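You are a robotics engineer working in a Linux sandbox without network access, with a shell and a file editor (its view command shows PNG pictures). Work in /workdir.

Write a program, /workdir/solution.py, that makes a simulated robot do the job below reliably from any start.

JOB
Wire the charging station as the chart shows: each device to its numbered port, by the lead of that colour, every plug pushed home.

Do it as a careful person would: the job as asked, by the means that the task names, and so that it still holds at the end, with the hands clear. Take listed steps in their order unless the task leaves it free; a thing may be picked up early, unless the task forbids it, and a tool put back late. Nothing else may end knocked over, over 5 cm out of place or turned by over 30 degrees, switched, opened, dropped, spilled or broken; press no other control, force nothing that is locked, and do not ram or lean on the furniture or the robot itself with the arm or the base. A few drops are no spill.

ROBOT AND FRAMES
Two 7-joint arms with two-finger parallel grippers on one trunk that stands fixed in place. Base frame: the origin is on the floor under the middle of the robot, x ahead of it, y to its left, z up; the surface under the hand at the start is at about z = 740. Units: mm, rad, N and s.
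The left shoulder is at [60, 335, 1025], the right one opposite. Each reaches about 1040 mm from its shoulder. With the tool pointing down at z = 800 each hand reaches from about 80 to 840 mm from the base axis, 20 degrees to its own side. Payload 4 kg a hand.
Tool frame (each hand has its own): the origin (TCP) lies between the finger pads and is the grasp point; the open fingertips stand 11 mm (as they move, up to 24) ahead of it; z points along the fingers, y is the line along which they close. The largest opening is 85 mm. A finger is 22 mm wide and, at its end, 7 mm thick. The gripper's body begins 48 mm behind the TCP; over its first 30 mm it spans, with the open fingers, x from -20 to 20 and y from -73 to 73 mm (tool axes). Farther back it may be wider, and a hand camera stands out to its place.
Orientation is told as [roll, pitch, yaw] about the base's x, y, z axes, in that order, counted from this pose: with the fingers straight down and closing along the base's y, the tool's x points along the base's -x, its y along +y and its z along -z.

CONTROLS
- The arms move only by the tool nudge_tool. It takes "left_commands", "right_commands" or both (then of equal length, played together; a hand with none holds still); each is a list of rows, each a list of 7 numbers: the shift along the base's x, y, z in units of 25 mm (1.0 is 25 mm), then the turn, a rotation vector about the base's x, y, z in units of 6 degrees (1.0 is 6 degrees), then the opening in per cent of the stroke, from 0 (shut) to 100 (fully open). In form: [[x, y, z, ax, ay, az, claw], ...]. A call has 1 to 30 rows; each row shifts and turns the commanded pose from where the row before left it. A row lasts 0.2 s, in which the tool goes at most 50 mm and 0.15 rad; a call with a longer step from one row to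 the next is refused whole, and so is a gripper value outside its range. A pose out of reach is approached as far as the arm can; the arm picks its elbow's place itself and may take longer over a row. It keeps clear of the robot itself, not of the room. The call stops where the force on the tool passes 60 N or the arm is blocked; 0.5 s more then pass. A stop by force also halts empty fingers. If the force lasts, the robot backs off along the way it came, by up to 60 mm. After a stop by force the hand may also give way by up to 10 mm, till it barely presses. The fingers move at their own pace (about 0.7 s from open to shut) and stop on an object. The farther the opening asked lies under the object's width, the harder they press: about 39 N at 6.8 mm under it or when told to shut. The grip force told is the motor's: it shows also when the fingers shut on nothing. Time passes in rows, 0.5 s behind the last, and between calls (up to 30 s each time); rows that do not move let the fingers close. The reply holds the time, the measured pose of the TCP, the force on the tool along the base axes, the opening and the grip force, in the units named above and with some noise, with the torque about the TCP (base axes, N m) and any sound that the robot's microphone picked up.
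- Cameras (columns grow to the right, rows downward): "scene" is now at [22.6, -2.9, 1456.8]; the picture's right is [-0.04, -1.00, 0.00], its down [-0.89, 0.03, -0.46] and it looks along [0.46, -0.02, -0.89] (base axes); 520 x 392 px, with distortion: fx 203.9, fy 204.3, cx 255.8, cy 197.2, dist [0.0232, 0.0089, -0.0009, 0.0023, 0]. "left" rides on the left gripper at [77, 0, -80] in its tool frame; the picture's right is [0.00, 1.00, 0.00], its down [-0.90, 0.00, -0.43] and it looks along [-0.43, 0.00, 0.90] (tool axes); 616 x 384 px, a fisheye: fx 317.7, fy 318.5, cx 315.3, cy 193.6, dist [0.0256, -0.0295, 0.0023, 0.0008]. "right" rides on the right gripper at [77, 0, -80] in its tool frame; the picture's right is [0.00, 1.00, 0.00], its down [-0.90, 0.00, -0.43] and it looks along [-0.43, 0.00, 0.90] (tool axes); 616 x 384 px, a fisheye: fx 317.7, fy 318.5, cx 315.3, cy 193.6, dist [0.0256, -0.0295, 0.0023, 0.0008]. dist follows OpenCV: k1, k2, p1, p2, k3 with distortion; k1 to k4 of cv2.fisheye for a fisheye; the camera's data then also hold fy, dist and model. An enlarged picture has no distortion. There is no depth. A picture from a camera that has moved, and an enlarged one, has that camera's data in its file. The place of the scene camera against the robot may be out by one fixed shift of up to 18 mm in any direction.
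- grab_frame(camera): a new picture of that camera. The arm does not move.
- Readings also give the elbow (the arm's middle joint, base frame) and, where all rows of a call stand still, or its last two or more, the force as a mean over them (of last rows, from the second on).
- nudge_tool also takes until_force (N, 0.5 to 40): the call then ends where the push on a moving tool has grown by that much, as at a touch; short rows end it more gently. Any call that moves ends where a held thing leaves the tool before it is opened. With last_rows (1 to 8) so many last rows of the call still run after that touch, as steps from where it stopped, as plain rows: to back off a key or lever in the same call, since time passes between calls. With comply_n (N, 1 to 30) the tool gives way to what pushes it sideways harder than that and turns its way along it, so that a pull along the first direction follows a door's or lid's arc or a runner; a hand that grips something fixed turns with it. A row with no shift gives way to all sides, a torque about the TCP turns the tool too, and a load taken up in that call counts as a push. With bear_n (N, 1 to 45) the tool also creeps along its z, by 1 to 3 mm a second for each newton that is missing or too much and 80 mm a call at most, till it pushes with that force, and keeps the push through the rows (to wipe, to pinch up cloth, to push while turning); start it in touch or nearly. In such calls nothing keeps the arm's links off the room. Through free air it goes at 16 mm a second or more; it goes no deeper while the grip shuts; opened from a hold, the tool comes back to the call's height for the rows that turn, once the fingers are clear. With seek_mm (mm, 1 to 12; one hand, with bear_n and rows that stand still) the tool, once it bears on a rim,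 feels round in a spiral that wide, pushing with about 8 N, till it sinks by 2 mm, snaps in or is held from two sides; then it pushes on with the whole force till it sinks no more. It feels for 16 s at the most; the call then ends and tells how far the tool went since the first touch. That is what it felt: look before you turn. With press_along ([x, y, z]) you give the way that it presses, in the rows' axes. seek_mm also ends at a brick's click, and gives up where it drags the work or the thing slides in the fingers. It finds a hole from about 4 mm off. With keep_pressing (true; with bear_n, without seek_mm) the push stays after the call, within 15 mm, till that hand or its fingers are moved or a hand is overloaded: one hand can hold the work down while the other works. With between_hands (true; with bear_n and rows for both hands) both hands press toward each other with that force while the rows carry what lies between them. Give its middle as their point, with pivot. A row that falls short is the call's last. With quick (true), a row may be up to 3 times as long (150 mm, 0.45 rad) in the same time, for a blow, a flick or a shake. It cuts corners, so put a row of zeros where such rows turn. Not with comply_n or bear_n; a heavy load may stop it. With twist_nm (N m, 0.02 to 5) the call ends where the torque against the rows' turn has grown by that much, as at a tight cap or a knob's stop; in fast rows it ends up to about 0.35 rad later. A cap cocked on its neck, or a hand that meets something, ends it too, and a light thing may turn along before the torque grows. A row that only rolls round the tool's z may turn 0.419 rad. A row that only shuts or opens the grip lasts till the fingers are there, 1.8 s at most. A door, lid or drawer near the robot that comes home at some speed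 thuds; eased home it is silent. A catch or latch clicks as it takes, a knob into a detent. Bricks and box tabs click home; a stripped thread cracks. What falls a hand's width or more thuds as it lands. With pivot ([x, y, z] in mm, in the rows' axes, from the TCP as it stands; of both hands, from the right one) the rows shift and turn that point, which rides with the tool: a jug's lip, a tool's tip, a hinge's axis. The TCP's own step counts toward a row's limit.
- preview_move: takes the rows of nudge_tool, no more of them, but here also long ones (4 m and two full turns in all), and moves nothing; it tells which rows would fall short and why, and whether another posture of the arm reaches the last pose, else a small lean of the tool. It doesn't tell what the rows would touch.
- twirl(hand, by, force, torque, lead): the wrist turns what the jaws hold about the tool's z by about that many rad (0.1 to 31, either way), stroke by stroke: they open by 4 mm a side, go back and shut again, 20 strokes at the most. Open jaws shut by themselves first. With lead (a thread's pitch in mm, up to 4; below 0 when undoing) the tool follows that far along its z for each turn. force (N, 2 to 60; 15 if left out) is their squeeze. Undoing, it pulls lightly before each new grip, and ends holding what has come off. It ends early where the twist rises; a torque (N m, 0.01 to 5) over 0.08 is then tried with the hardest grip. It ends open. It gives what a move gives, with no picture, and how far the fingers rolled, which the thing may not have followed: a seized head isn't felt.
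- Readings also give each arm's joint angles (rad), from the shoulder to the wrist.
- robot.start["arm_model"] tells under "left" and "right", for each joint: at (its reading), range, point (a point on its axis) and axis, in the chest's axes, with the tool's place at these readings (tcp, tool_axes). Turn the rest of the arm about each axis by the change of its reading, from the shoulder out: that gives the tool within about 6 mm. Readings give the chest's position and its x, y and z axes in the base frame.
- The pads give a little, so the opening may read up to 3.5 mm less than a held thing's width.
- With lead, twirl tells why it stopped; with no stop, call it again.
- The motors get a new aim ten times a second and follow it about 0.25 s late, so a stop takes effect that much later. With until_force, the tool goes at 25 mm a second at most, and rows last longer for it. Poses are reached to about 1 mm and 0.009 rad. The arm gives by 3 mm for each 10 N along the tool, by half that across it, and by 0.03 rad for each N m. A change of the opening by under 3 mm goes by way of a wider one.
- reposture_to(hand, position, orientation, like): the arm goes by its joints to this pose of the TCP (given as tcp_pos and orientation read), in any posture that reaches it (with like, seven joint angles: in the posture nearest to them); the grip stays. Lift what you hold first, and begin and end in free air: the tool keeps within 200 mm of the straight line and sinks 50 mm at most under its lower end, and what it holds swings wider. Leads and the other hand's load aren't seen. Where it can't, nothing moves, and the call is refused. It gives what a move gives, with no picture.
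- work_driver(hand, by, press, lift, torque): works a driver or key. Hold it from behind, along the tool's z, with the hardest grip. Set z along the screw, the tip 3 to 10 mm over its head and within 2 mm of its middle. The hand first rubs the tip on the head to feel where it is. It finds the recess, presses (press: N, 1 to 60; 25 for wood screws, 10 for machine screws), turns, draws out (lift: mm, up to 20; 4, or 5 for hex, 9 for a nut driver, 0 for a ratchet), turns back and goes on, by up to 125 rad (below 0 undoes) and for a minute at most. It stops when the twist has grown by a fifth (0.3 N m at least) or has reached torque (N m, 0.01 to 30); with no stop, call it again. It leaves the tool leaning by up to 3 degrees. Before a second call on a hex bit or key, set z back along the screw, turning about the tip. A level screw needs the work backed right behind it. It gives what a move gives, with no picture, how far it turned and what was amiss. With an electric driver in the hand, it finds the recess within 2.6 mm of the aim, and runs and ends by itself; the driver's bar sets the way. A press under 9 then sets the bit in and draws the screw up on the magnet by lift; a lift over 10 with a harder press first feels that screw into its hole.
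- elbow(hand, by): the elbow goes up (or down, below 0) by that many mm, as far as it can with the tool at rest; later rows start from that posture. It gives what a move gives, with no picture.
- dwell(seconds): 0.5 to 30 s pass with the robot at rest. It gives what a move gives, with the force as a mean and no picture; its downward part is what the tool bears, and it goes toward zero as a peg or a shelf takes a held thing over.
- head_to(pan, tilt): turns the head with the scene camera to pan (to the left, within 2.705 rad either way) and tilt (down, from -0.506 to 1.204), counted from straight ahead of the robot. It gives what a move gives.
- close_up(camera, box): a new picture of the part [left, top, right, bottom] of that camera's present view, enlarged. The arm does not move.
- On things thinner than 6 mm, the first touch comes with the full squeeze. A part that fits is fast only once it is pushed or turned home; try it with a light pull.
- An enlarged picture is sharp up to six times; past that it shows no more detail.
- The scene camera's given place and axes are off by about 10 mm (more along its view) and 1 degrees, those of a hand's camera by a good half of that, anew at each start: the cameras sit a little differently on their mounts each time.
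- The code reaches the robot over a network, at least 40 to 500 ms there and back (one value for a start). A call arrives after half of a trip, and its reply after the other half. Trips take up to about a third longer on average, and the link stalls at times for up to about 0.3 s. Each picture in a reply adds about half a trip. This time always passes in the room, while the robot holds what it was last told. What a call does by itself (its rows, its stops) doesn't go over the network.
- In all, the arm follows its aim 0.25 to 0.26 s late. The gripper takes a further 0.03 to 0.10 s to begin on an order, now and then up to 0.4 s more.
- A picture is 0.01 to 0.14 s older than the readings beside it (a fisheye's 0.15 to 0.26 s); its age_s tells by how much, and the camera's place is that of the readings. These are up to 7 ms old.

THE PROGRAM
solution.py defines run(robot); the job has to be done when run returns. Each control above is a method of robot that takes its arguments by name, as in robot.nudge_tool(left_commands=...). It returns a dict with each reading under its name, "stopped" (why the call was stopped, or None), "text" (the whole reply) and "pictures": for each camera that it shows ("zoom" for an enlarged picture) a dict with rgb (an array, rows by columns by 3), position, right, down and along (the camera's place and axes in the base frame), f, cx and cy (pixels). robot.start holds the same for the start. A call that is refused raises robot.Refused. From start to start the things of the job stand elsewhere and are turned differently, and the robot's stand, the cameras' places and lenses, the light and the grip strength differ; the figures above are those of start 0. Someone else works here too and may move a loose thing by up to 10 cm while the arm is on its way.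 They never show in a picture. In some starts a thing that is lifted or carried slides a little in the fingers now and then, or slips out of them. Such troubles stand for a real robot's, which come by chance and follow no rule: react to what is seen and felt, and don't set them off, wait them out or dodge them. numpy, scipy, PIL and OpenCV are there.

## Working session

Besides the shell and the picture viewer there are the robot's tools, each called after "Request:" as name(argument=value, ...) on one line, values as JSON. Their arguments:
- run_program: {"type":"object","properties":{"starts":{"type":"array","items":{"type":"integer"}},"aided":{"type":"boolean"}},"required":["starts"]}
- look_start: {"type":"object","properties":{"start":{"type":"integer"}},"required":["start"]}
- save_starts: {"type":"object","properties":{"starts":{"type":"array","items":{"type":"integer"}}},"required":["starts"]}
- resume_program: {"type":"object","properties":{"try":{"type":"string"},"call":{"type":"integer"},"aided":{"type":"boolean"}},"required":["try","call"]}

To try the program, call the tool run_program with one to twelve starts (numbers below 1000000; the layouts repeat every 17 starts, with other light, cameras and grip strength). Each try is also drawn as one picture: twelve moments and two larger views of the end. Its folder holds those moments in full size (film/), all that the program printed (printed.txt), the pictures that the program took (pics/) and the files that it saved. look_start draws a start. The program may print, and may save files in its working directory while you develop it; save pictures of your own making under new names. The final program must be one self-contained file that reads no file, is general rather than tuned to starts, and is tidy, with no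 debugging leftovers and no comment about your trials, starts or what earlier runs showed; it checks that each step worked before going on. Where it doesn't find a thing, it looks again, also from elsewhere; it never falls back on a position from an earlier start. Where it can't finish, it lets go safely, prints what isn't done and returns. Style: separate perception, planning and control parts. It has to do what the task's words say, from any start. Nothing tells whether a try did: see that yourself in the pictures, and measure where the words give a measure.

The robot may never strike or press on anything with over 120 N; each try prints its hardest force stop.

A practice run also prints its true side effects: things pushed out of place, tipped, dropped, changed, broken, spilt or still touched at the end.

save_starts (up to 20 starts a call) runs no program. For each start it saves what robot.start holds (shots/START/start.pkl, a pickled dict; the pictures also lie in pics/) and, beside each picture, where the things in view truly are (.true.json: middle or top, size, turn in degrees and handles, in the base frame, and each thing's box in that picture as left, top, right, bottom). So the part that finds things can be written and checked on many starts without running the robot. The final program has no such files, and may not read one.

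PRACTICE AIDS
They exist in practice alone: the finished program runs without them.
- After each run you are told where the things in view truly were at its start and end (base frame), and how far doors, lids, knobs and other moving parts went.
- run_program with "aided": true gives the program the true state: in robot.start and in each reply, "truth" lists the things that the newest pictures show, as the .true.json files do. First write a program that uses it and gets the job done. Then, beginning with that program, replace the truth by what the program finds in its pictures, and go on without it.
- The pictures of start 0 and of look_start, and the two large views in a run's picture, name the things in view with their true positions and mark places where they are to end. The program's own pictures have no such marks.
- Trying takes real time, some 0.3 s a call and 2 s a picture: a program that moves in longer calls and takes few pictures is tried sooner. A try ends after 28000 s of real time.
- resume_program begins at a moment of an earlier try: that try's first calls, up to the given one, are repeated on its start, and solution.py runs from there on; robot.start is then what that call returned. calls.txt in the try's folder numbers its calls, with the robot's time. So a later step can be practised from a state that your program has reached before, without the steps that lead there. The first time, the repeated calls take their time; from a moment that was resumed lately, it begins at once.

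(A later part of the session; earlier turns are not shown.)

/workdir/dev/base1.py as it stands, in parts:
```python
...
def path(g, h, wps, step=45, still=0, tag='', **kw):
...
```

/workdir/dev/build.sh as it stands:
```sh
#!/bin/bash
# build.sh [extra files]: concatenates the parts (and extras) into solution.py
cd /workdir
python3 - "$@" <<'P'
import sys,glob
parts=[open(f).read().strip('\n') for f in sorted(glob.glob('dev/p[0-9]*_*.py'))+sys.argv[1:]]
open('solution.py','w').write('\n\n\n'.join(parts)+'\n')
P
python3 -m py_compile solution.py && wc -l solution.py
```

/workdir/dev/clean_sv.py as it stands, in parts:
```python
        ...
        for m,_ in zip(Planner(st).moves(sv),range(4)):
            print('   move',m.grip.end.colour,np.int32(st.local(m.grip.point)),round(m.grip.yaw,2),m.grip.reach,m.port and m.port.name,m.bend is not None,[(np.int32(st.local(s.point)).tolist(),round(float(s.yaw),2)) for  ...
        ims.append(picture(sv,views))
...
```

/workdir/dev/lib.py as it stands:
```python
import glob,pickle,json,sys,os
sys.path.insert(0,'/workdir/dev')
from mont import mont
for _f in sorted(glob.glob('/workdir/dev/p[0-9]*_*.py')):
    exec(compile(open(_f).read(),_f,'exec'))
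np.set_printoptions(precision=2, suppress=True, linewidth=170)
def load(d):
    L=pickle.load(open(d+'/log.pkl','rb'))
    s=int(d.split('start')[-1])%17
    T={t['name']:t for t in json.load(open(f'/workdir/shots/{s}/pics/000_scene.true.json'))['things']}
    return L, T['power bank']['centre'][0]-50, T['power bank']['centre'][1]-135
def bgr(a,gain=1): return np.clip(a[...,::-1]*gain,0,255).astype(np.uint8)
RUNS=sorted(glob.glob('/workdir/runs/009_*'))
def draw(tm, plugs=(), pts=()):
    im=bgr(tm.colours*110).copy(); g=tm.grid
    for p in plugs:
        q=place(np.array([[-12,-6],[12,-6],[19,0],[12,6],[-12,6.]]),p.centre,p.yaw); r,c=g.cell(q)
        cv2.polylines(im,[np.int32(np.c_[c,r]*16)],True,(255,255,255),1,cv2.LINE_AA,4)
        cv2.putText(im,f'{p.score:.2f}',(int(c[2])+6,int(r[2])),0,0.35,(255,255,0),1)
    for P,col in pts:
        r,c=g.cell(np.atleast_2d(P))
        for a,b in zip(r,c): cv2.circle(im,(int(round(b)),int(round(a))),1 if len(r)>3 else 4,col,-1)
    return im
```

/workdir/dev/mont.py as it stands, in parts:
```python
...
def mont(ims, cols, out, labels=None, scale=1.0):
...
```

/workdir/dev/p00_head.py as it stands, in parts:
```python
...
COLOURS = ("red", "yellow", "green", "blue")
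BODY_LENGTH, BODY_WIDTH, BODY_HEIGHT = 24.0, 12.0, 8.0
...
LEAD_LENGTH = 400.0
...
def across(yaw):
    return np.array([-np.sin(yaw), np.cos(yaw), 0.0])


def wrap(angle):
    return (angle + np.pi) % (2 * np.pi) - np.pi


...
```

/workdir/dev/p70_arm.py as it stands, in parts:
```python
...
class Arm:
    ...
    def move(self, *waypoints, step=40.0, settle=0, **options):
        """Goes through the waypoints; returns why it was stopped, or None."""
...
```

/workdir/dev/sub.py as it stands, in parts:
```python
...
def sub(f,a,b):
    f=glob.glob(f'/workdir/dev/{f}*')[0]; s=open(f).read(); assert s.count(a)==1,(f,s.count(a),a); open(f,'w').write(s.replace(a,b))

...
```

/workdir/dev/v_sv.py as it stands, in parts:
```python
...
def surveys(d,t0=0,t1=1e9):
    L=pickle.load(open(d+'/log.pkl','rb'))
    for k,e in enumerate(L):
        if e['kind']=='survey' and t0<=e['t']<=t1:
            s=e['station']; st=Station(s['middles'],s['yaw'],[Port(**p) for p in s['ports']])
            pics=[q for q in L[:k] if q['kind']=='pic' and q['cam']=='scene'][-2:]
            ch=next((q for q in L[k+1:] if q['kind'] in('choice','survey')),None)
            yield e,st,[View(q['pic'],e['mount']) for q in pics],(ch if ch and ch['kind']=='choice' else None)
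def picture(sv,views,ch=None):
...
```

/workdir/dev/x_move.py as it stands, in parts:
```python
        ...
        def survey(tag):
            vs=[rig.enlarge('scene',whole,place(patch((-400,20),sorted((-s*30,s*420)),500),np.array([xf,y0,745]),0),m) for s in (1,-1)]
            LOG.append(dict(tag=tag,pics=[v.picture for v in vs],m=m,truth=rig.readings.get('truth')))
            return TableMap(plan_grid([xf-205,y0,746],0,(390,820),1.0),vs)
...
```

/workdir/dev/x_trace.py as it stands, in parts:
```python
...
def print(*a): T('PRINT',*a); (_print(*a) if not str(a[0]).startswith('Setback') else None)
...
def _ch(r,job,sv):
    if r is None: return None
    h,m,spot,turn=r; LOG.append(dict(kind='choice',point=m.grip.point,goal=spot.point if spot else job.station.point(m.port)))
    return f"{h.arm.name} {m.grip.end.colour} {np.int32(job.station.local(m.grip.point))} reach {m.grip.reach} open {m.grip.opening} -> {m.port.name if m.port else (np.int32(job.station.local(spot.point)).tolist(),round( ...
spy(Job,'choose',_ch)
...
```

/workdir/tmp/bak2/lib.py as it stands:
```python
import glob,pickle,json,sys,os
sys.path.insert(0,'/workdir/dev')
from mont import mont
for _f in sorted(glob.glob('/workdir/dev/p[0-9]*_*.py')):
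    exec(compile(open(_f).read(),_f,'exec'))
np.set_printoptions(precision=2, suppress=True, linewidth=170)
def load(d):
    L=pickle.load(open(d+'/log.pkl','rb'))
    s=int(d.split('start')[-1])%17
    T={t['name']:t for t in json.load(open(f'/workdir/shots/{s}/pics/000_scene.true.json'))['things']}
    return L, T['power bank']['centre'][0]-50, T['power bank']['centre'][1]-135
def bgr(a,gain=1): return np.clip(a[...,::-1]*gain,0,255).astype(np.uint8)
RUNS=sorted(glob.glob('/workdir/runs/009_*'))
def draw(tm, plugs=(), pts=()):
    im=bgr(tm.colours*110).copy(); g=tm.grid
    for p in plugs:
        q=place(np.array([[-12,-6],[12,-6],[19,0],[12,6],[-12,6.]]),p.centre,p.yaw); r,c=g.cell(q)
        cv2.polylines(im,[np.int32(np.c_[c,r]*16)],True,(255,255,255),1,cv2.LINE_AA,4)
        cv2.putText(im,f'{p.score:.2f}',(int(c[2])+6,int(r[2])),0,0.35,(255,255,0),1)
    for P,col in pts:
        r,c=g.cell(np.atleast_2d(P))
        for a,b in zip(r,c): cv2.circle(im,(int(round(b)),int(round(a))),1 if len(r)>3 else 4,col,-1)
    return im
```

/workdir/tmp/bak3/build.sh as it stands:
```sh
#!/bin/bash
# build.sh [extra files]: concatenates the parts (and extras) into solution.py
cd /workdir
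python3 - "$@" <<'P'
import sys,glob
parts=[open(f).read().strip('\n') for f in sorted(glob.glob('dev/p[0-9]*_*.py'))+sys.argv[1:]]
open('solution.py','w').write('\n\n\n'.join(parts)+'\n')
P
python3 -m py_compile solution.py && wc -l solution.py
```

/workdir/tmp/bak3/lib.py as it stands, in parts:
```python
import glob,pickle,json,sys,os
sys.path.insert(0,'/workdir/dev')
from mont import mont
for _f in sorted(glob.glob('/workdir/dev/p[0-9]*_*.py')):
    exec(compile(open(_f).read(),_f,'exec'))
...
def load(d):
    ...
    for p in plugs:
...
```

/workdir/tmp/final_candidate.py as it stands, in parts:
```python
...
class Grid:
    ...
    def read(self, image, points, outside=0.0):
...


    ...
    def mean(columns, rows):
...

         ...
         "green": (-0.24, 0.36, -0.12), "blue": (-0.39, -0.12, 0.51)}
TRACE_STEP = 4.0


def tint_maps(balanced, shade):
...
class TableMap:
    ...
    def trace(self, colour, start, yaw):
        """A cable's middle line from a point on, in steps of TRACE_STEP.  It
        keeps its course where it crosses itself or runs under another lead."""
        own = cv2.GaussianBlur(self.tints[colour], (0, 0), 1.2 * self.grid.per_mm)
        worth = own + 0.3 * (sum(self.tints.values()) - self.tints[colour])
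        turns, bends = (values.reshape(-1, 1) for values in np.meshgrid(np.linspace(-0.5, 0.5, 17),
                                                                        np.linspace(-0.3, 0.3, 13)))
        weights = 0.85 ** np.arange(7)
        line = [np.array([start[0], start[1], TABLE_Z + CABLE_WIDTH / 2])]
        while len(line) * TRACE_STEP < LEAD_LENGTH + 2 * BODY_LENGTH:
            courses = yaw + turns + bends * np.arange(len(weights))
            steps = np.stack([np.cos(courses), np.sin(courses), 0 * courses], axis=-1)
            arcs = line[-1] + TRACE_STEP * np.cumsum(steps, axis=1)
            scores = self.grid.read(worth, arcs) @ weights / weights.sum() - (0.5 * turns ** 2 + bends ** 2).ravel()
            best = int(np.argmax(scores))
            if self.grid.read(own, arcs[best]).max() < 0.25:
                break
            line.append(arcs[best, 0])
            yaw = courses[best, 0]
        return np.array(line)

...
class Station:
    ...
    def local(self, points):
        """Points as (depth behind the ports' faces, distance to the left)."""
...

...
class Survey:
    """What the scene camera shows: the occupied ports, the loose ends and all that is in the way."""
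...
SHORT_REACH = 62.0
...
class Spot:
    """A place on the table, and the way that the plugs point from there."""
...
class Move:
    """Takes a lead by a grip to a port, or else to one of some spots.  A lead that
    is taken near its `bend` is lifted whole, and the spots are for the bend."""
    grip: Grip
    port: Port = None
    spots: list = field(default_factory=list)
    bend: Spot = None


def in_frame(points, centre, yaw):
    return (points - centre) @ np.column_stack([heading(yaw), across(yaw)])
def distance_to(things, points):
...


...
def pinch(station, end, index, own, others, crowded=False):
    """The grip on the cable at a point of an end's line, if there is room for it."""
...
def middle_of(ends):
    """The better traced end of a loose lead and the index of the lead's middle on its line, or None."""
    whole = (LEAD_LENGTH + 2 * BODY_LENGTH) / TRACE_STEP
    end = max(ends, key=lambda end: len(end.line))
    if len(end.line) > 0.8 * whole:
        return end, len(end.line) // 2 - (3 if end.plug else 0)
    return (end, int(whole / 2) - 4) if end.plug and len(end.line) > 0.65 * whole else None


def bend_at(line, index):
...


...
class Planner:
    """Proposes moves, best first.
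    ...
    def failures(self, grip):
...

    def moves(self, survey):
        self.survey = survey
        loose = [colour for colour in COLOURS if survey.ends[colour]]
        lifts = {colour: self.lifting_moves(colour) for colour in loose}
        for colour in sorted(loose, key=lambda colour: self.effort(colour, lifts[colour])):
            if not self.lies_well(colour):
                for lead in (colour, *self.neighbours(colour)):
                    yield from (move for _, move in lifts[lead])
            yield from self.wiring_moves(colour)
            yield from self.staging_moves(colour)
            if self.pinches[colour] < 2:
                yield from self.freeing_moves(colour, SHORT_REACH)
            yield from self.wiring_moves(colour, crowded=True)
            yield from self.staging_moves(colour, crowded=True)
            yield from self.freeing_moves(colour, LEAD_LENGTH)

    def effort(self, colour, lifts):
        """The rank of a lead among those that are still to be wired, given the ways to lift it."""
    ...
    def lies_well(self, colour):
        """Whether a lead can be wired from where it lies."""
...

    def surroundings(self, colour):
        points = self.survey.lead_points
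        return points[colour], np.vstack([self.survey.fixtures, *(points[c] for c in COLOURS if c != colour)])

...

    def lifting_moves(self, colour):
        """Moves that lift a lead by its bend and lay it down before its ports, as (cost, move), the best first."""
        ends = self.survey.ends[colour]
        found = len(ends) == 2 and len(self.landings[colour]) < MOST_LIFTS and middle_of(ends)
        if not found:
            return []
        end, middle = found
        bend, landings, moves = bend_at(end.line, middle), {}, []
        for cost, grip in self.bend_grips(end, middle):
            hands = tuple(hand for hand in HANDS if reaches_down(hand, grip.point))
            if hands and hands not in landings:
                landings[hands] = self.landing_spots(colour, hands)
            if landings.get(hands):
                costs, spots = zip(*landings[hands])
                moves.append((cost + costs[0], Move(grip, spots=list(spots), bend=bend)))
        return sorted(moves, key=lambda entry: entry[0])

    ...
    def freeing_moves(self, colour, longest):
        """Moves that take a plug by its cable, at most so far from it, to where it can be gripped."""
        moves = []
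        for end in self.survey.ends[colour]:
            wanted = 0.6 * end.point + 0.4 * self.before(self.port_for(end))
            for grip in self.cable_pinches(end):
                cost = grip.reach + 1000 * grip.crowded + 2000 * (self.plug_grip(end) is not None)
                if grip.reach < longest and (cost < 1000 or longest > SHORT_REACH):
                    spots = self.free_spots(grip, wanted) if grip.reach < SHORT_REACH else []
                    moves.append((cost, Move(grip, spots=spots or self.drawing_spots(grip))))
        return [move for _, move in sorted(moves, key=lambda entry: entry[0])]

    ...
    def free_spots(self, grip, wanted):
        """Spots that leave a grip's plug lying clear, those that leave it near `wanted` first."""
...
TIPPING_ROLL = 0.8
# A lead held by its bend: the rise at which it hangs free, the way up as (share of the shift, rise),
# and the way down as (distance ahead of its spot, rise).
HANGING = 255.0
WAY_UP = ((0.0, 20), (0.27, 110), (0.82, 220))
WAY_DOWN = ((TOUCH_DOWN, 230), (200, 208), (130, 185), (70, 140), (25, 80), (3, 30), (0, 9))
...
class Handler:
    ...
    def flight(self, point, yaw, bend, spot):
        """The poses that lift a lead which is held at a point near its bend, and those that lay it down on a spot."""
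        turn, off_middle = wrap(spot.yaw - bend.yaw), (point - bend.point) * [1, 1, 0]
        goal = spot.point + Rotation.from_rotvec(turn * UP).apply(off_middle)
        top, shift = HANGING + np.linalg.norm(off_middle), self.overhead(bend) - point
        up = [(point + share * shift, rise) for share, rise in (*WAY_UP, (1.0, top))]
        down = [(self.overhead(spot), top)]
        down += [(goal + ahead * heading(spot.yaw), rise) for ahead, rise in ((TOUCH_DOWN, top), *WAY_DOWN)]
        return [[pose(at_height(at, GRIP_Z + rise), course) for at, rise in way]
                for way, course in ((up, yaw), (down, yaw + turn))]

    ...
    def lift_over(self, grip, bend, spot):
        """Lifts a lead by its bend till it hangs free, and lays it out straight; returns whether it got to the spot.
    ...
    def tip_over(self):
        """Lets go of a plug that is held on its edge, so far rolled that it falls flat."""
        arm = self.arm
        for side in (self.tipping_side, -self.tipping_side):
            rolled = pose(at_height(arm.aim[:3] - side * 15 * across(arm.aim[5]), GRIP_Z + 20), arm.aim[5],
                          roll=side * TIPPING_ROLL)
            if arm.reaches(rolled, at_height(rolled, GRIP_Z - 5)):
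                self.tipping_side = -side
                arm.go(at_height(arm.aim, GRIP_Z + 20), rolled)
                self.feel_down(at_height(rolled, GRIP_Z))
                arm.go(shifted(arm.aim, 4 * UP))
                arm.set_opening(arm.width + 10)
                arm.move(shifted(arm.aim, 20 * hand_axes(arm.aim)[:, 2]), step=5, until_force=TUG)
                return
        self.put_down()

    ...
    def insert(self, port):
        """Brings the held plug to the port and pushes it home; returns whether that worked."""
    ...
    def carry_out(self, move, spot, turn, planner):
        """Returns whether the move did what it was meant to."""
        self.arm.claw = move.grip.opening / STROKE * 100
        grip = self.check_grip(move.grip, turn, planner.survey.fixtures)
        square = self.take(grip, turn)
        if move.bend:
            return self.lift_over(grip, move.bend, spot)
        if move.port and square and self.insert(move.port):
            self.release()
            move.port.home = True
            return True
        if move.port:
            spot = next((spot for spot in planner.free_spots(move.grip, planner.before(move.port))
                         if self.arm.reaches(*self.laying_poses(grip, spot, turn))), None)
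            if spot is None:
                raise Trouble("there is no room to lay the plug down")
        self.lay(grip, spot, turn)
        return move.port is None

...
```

View /workdir/tmp/a.png

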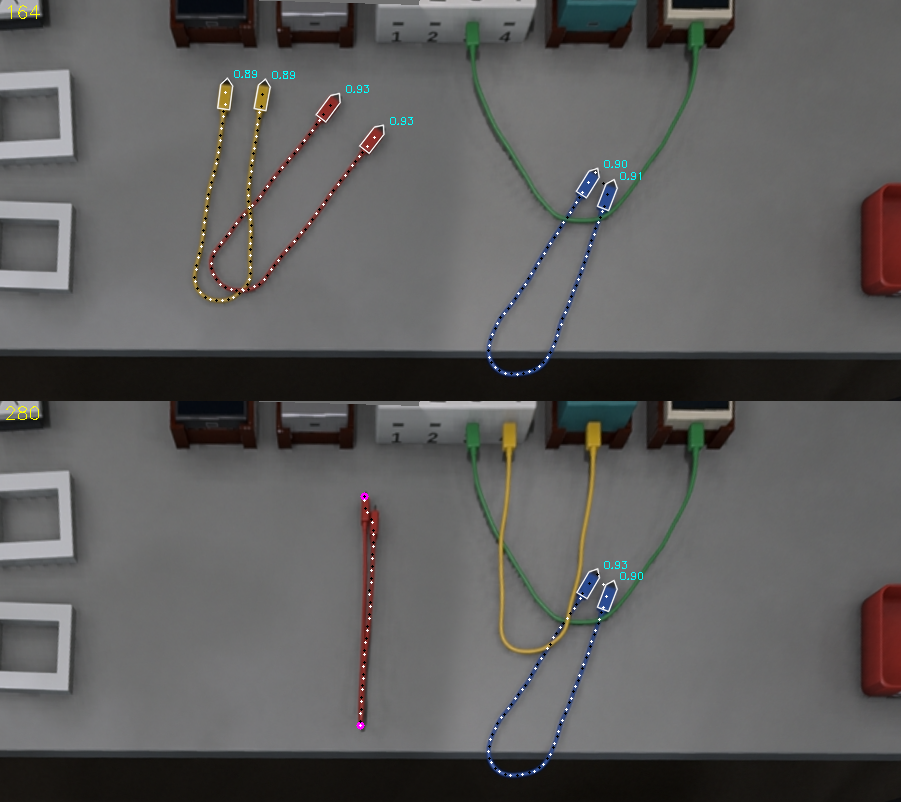

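```bash
cd /workdir && cat > dev/v_off.py <<'E'
# the surveys after lifts whose grip ran nearly along the legs
import sys; sys.path.insert(0,'/workdir/dev')
from lib import *
from v_sv import surveys,picture
ims=[];lab=[]
for pat in sys.argv[1:]:
  for d in sorted(glob.glob(f'/workdir/runs/{pat}')):
    if not os.path.isdir(d): continue
    txt=open(d+'/log.txt').read().splitlines()
    times=[(float(l.split()[0]),l.split()[3]) for l in txt if ' choose ' in l and 'LIFT' in l]
    S=list(surveys(d))
    for k,(e,st,views,ch) in enumerate(S[:-1]):
        hit=[c for t,c in times if e['t']<=t<S[k+1][0]['t']]
        if not hit or ch is None: continue
        sv=Survey(st,views); c=hit[0]; f=middle_of(sv.ends[c])
        if not f: continue
        end,m=f; b=bend_at(end.line,m); i=int(np.argmin(np.linalg.norm(end.line-ch['point'],axis=1)))
        fw=end.line[i-2]-end.line[i+2]; a=abs(np.cos(np.arctan2(fw[1],fw[0])-b.yaw))
        if a>0.6:
            e2,st2,v2,ch2=S[k+1]; sv2=Survey(st2,v2); im=picture(sv2,v2)
            col=int(450-st.local(ch['goal'])[1]); x0=int(np.clip(col-130,0,640))
            ims.append(im[20:380,x0:x0+260]); lab.append(f"{d.split('start')[-1]} {c[0]} {i-m} {a:.2f}")
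print(len(ims))
mont(ims,7,'/workdir/tmp/a.png',lab,0.8)
E
python3 dev/v_off.py '031_start*' '033_start*'
```

```text
13
```

View /workdir/tmp/a.png

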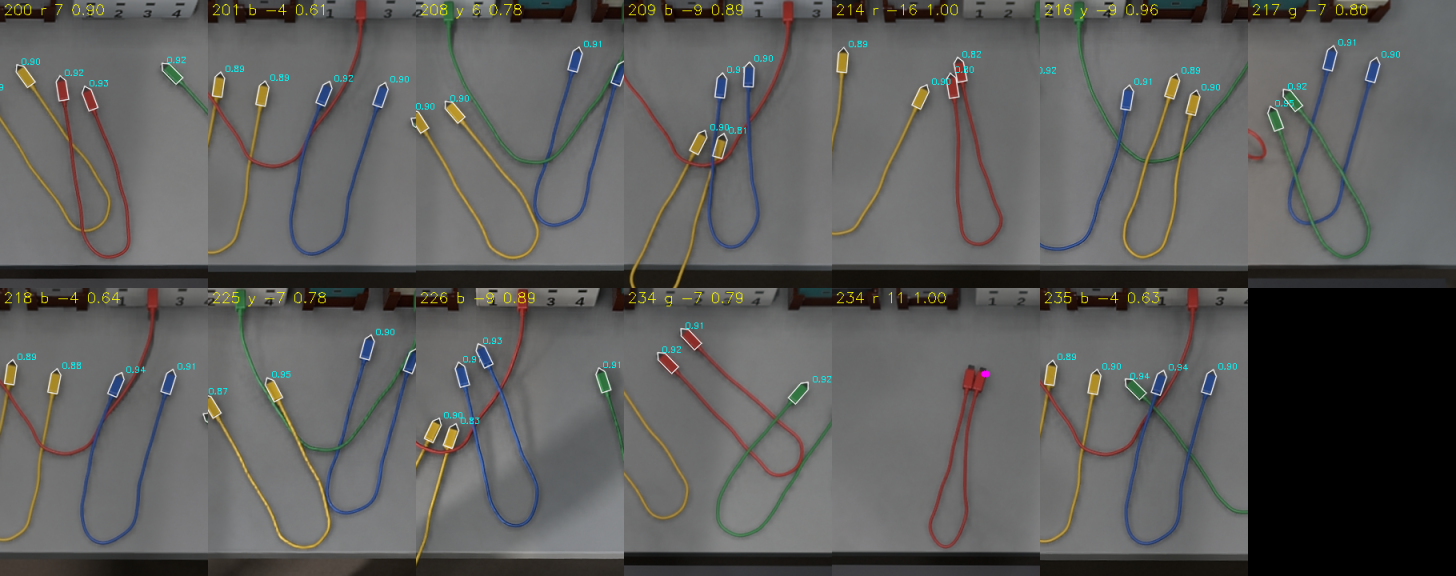

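```bash
cd /workdir && rm -rf tmp/bak4 && cp -r dev tmp/bak4 && cat dev/sub.py && cat > tmp/e1.py <<'E'
import sys; sys.path.insert(0,'/workdir/dev')
from sub import *
sub('p65','''    """Takes a lead by a grip to a port, or else to one of some spots.  A lead that
    is taken near its `bend` is lifted whole, and the spots are for the bend."""
    grip: Grip
    port: Port = None
    spots: list = field(default_factory=list)
    bend: Spot = None
''','''    """Takes a lead by a grip to a port, or else to one of some spots.  A lead that
    is taken near its `bend` is lifted whole, and the spots are for the bend.  One
    that stands `upright` is tipped over where it is."""
    grip: Grip
    port: Port = None
    spots: list = field(default_factory=list)
    bend: Spot = None
    upright: bool = False
''')
sub('p65','''    whole = (LEAD_LENGTH + 2 * BODY_LENGTH) / TRACE_STEP
    end = max(ends, key=lambda end: len(end.line))
    if len(end.line) > 0.8 * whole:
        return end, len(end.line) // 2 - (3 if end.plug else 0)
    return (end, int(whole / 2) - 4) if end.plug and len(end.line) > 0.65 * whole else None
''','''    end = max(ends, key=lambda end: len(end.line))
    if len(end.line) > 0.8 * WHOLE_LINE:
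        return end, len(end.line) // 2 - (3 if end.plug else 0)
    return (end, int(WHOLE_LINE / 2) - 4) if end.plug and len(end.line) > 0.65 * WHOLE_LINE else None
''')
sub('p30','''TRACE_STEP = 4.0
''','''TRACE_STEP = 4.0
WHOLE_LINE = (LEAD_LENGTH + 2 * BODY_LENGTH) / TRACE_STEP
''')
sub('p30','while len(line) * TRACE_STEP < LEAD_LENGTH + 2 * BODY_LENGTH:','while len(line) < WHOLE_LINE:')
sub('p65','''        for colour in sorted(loose, key=lambda colour: self.effort(colour, lifts[colour])):
            if not self.lies_well(colour):
''','''        for colour in loose:
            if self.pinches[colour] < 2 and self.stands_upright(colour):
                yield from self.tipping_moves(colour)
        for colour in sorted(loose, key=lambda colour: self.effort(colour, lifts[colour])):
            if not self.lies_well(colour):
''')
sub('p65','''    def surroundings(self, colour):
''','''    def stands_upright(self, colour):
        """Whether a loose lead shows as one line of half its length, as it does with one leg above the other."""
        ends = self.survey.ends[colour]
        seen = np.vstack([ends[0].line, *(end.point for end in ends)])
        return (len(ends) == 2 and 0.35 < len(ends[0].line) / WHOLE_LINE < 0.65
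                and np.mean(distance_to(seen, self.survey.lead_points[colour]) < 16) > 0.9)

    def surroundings(self, colour):
''')
sub('p65','''    def lifting_moves(self, colour):
''','''    def tipping_moves(self, colour):
        """Moves that pinch both legs of an upright lead, near the middle of its line."""
        end = self.survey.ends[colour][0]
        others = np.vstack([self.surroundings(colour)[1], self.survey.clutter])
        grips = (pinch(self.station, end, len(end.line) // 2 + off, others[:0], others) for off in (0, 5, -5, 10, -10))
        return [Move(grip, spots=[Spot(grip.point, grip.yaw)], upright=True)
                for grip in grips if grip and not self.failures(grip)]

    def lifting_moves(self, colour):
''')
sub('p65','''        """Moves that take a plug by its cable, at most so far from it, to where it can be gripped."""
''','''        """Moves that take a plug by its cable, at most so far from it, to where it can be gripped.  An end
        whose plug does not show is not turned round: were it a bend, its plugs would swing off the table."""
''')
sub('p65','''                    spots = self.free_spots(grip, wanted) if grip.reach < SHORT_REACH else []
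''','''                    carried = grip.reach < SHORT_REACH and (end.plug or np.cos(grip.yaw - self.station.yaw) > 0)
                    spots = self.free_spots(grip, wanted) if carried else []
''')
sub('p80','''WAY_UP = (''','''LEAST_SLANT = 0.7
WAY_UP = (''')
sub('p80','''# A lead held by its bend: the rise at which it hangs free, the way up as (share of the shift, rise),
# and the way down as (distance ahead of its spot, rise).
''','''# A lead held by its bend: the rise at which it hangs free, the least angle between the pinched cable and
# the legs as they are laid, the way up as (share of the shift, rise), and the way down as (distance ahead, rise).
''')
sub('p80','''        """The poses that lift a lead which is held at a point near its bend, and those that lay it down on a spot."""
''','''        """The poses that lift a lead which is held at a point near its bend, and those that lay it down on a spot.
        Held by a leg, it is laid with the hand turned aslant, or else one leg would come to stand on the other."""
''')
sub('p80','''        up = [(point + share * shift, rise) for share, rise in (*WAY_UP, (1.0, top))]
''','''        slant = wrap(2 * (yaw - bend.yaw)) / 2
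        if abs(slant) < LEAST_SLANT:
            turn += np.copysign(LEAST_SLANT, off_middle @ across(bend.yaw)) - slant
        up = [(point + share * shift, rise) for share, rise in (*WAY_UP, (1.0, top))]
''')
sub('p80','''            return self.lift_over(grip, move.bend, spot)
''','''            return self.lift_over(grip, move.bend, spot)
        if move.upright:
            self.tip_over()
            return True
''')
sub('p80','''        """Lets go of a plug that is held on its edge, so far rolled that it falls flat."""''','''        """Lets go of a plug or a lead that is held on its edge, so far rolled that it falls flat."""''')
E
python3 tmp/e1.py && sed -i "s/{' CROWDED' if m.grip.crowded else ''}/{' CROWDED' if m.grip.crowded else ''}{' TIP' if m.upright else ''}/" dev/x_trace.py && sed -i 's/m.bend is not None,/m.bend is not None,m.upright,/' dev/clean_sv.py && python3 dev/clean_sv.py runs/034_start316 193 280; cat runs/034_start308/printed.txt runs/034_start314/printed.txt
```

```text
import glob
def sub(f,a,b):
    f=glob.glob(f'/workdir/dev/{f}*')[0]; s=open(f).read(); assert s.count(a)==1,(f,s.count(a),a); open(f,'w').write(s.replace(a,b))

def cut(part,start,end,new):
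    import glob
    f=glob.glob(f'/workdir/dev/{part}*.py')[0]; s=open(f).read()
    a=s.index(start); b=s.index(end,a) if end else len(s)
    open(f,'w').write(s[:a]+new+s[b:])
193 red None 59 [[-284, 89], [-54, 85]]
193 red None 59 [[-54, 85], [-284, 89]]
193 yellow (array([-85, 144], dtype=int32), np.float64(-0.23), np.float64(0.89)) 111 [[-99, 148], [-44, 225]]
193 yellow (array([-56, 225], dtype=int32), np.float64(-0.09), np.float64(0.89)) 111 [[-71, 226], [-73, 141]]
193 blue (array([-156, -156], dtype=int32), np.float64(-0.37), np.float64(0.91)) 112 [[-170, -151], [-131, -144]]
193 blue (array([-144, -137], dtype=int32), np.float64(-0.56), np.float64(0.91)) 112 [[-156, -129], [-142, -153]]
   move red [-168   80] 3.03 116.0 None False True [([-168, 80], 3.03)]
   move red [-149   80] 3.08 136.0 None False True [([-149, 80], 3.08)]
   move red [-188   83] 3.02 96.0 None False True [([-188, 83], 3.02)]
   move red [-129   78] 3.09 156.0 None False True [([-129, 78], 3.09)]
280 red None 59 [[-284, 89], [-54, 85]]
280 red None 59 [[-54, 85], [-284, 89]]
280 blue (array([-143, -137], dtype=int32), np.float64(-0.53), np.float64(0.93)) 112 [[-156, -130], [-143, -153]]
280 blue (array([-156, -156], dtype=int32), np.float64(-0.36), np.float64(0.9)) 112 [[-170, -151], [-132, -146]]
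   move red [-168   80] 3.05 116.0 None False True [([-168, 80], 3.05)]
   move red [-149   81] 3.08 136.0 None False True [([-149, 81], 3.08)]
   move red [-188   83] 3.0 96.0 None False True [([-188, 83], 3.0)]
   move red [-129   78] 3.08 156.0 None False True [([-129, 78], 3.08)]
Setback: the left arm did not arrive: stopped in row 7 (left hand): the force on the tool changed by as much as was asked; the commanded pose now lies on the row's line, as far along as the tool got.
All eight plugs are home.
Setback: the right arm did not arrive: stopped in row 2 (right hand): the force on the tool changed by as much as was asked; the commanded pose now lies on the row's line, as far along as the tool got.
All eight plugs are home.
```

```bash
cd /workdir && cat > dev/t_upright.py <<'E'
import sys; sys.path.insert(0,'/workdir/dev')
from lib import *
from v_sv import surveys,picture
from multiprocessing import Pool
def one(d):
    out=[];n=0
    for e,st,views,ch in surveys(d):
        sv=Survey(st,views); p=Planner(st); p.survey=sv; n+=1
        for c in COLOURS:
            if sv.ends[c] and p.stands_upright(c): out.append((d,e['t'],c,picture(sv,views)))
    return n,out
if __name__=='__main__':
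    ds=[d for pat in sys.argv[1:] for d in sorted(glob.glob(f'/workdir/runs/{pat}')) if os.path.exists(d+'/log.pkl')]
    R=Pool(4).map(one,ds); hits=[h for _,o in R for h in o]
    print(sum(n for n,_ in R),'surveys',[h[:3] for h in hits])
    if hits: mont([h[3] for h in hits[:8]],2,'/workdir/tmp/a.png',[f'{h[0][-8:]} {h[1]:.0f} {h[2]}' for h in hits[:8]],0.7)
E
nproc; time python3 dev/t_upright.py '031_start*' '032_start*' '033_start*'; dev/build.sh dev/x_trace.py
```

```text
2
594 surveys [('/workdir/runs/032_start111', 732.1, 'blue'), ('/workdir/runs/032_start111', 796.2, 'blue'), ('/workdir/runs/032_start111', 831.0, 'blue'), ('/workdir/runs/032_start111', 866.2, 'blue'), ('/workdir/runs/032_start111', 925.1, 'blue'), ('/workdir/runs/032_start111', 975.6, 'blue'), ('/workdir/runs/032_start111', 1029.2, 'blue'), ('/workdir/runs/032_start111', 1085.4, 'blue'), ('/workdir/runs/032_start111', 1125.1, 'blue'), ('/workdir/runs/032_start111', 1177.0, 'blue'), ('/workdir/runs/032_start111', 1191.8, 'blue'), ('/workdir/runs/032_start111', 1206.4, 'blue'), ('/workdir/runs/032_start111', 1245.7, 'blue')]
1995 solution.py
real	4m51.215s
user	8m57.656s
sys	0m21.947s
```

View /workdir/tmp/a.png

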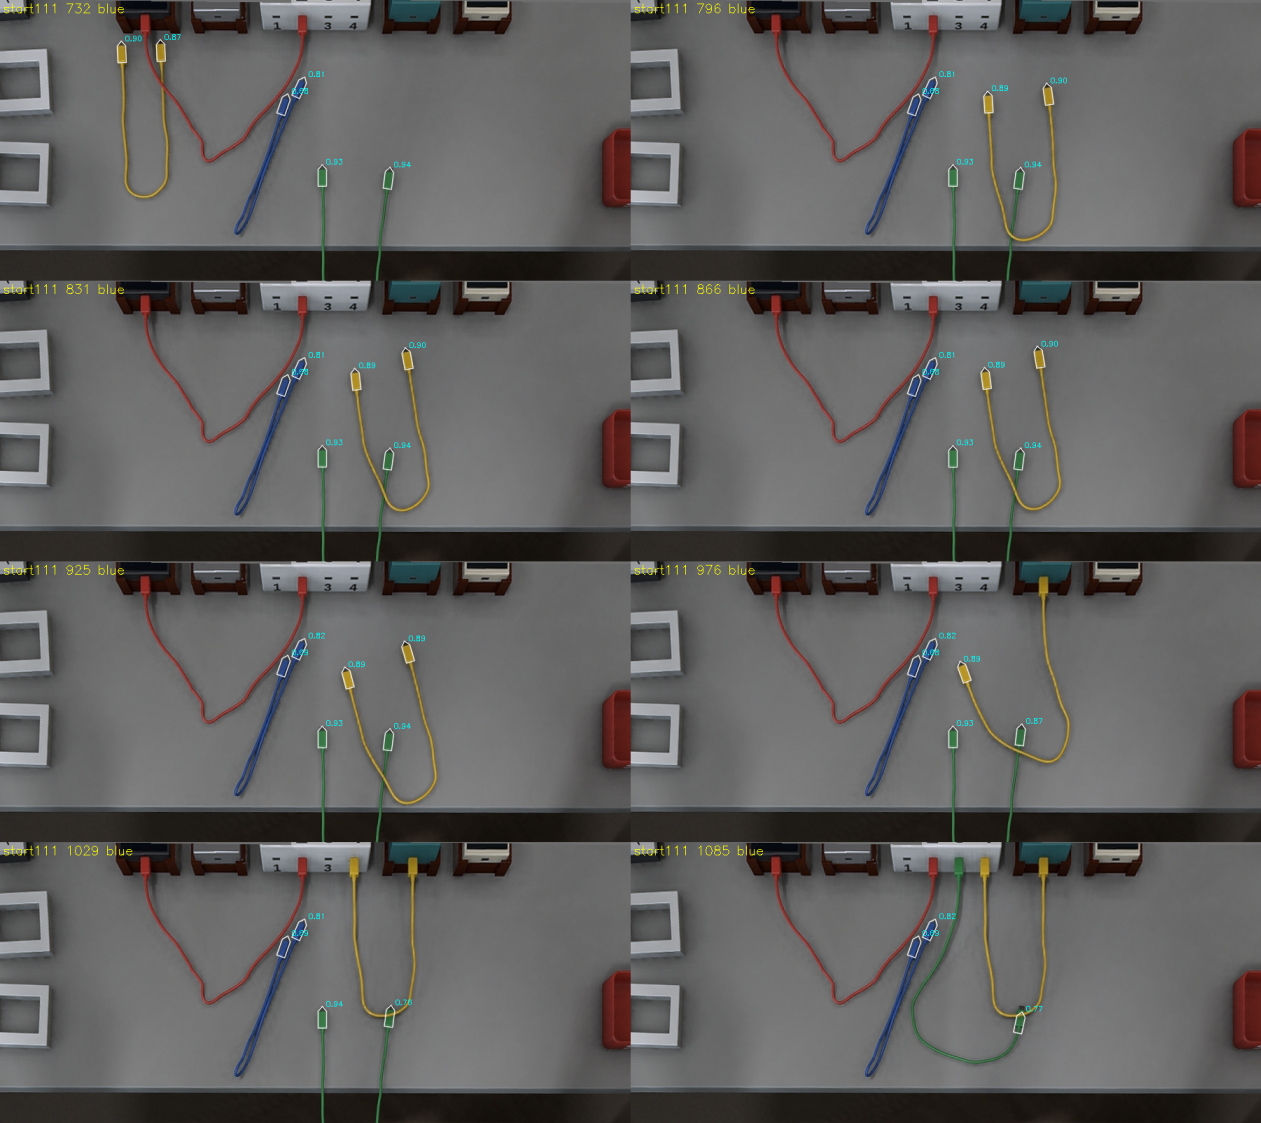

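```bash
cd /workdir && grep take_survey runs/032_start111/log.txt | grep -E '^ *(732|796)' | cut -c1-200; N=$(grep take_survey runs/032_start111/log.txt | grep -E '^ *732' | sed -E 's/.*#([0-9]+).*/\1/'); echo "032_start111 $N" > tmp/resume.txt; cat tmp/resume.txt; sed -n "$((N-2)),$((N+1))p" runs/032_start111/calls.txt
```

```text
 732.1 take_survey #312 R..R.... y[-37 276]2 y[-35 220]2 g[-217 -104]-7 g[-213  -10]0 b[-86  23]-24 b[-111   45]-19
 796.2 take_survey #335 R..R.... y[ -97 -146]7 y[-108  -60]3 g[-217 -104]-7 g[-213  -10]0 b[-86  23]-24 b[-111   45]-19
032_start111 312
310 732.1 s nudge_tool
311 732.5 s close_up
312 733.1 s close_up
313 735.7 s preview_move
```

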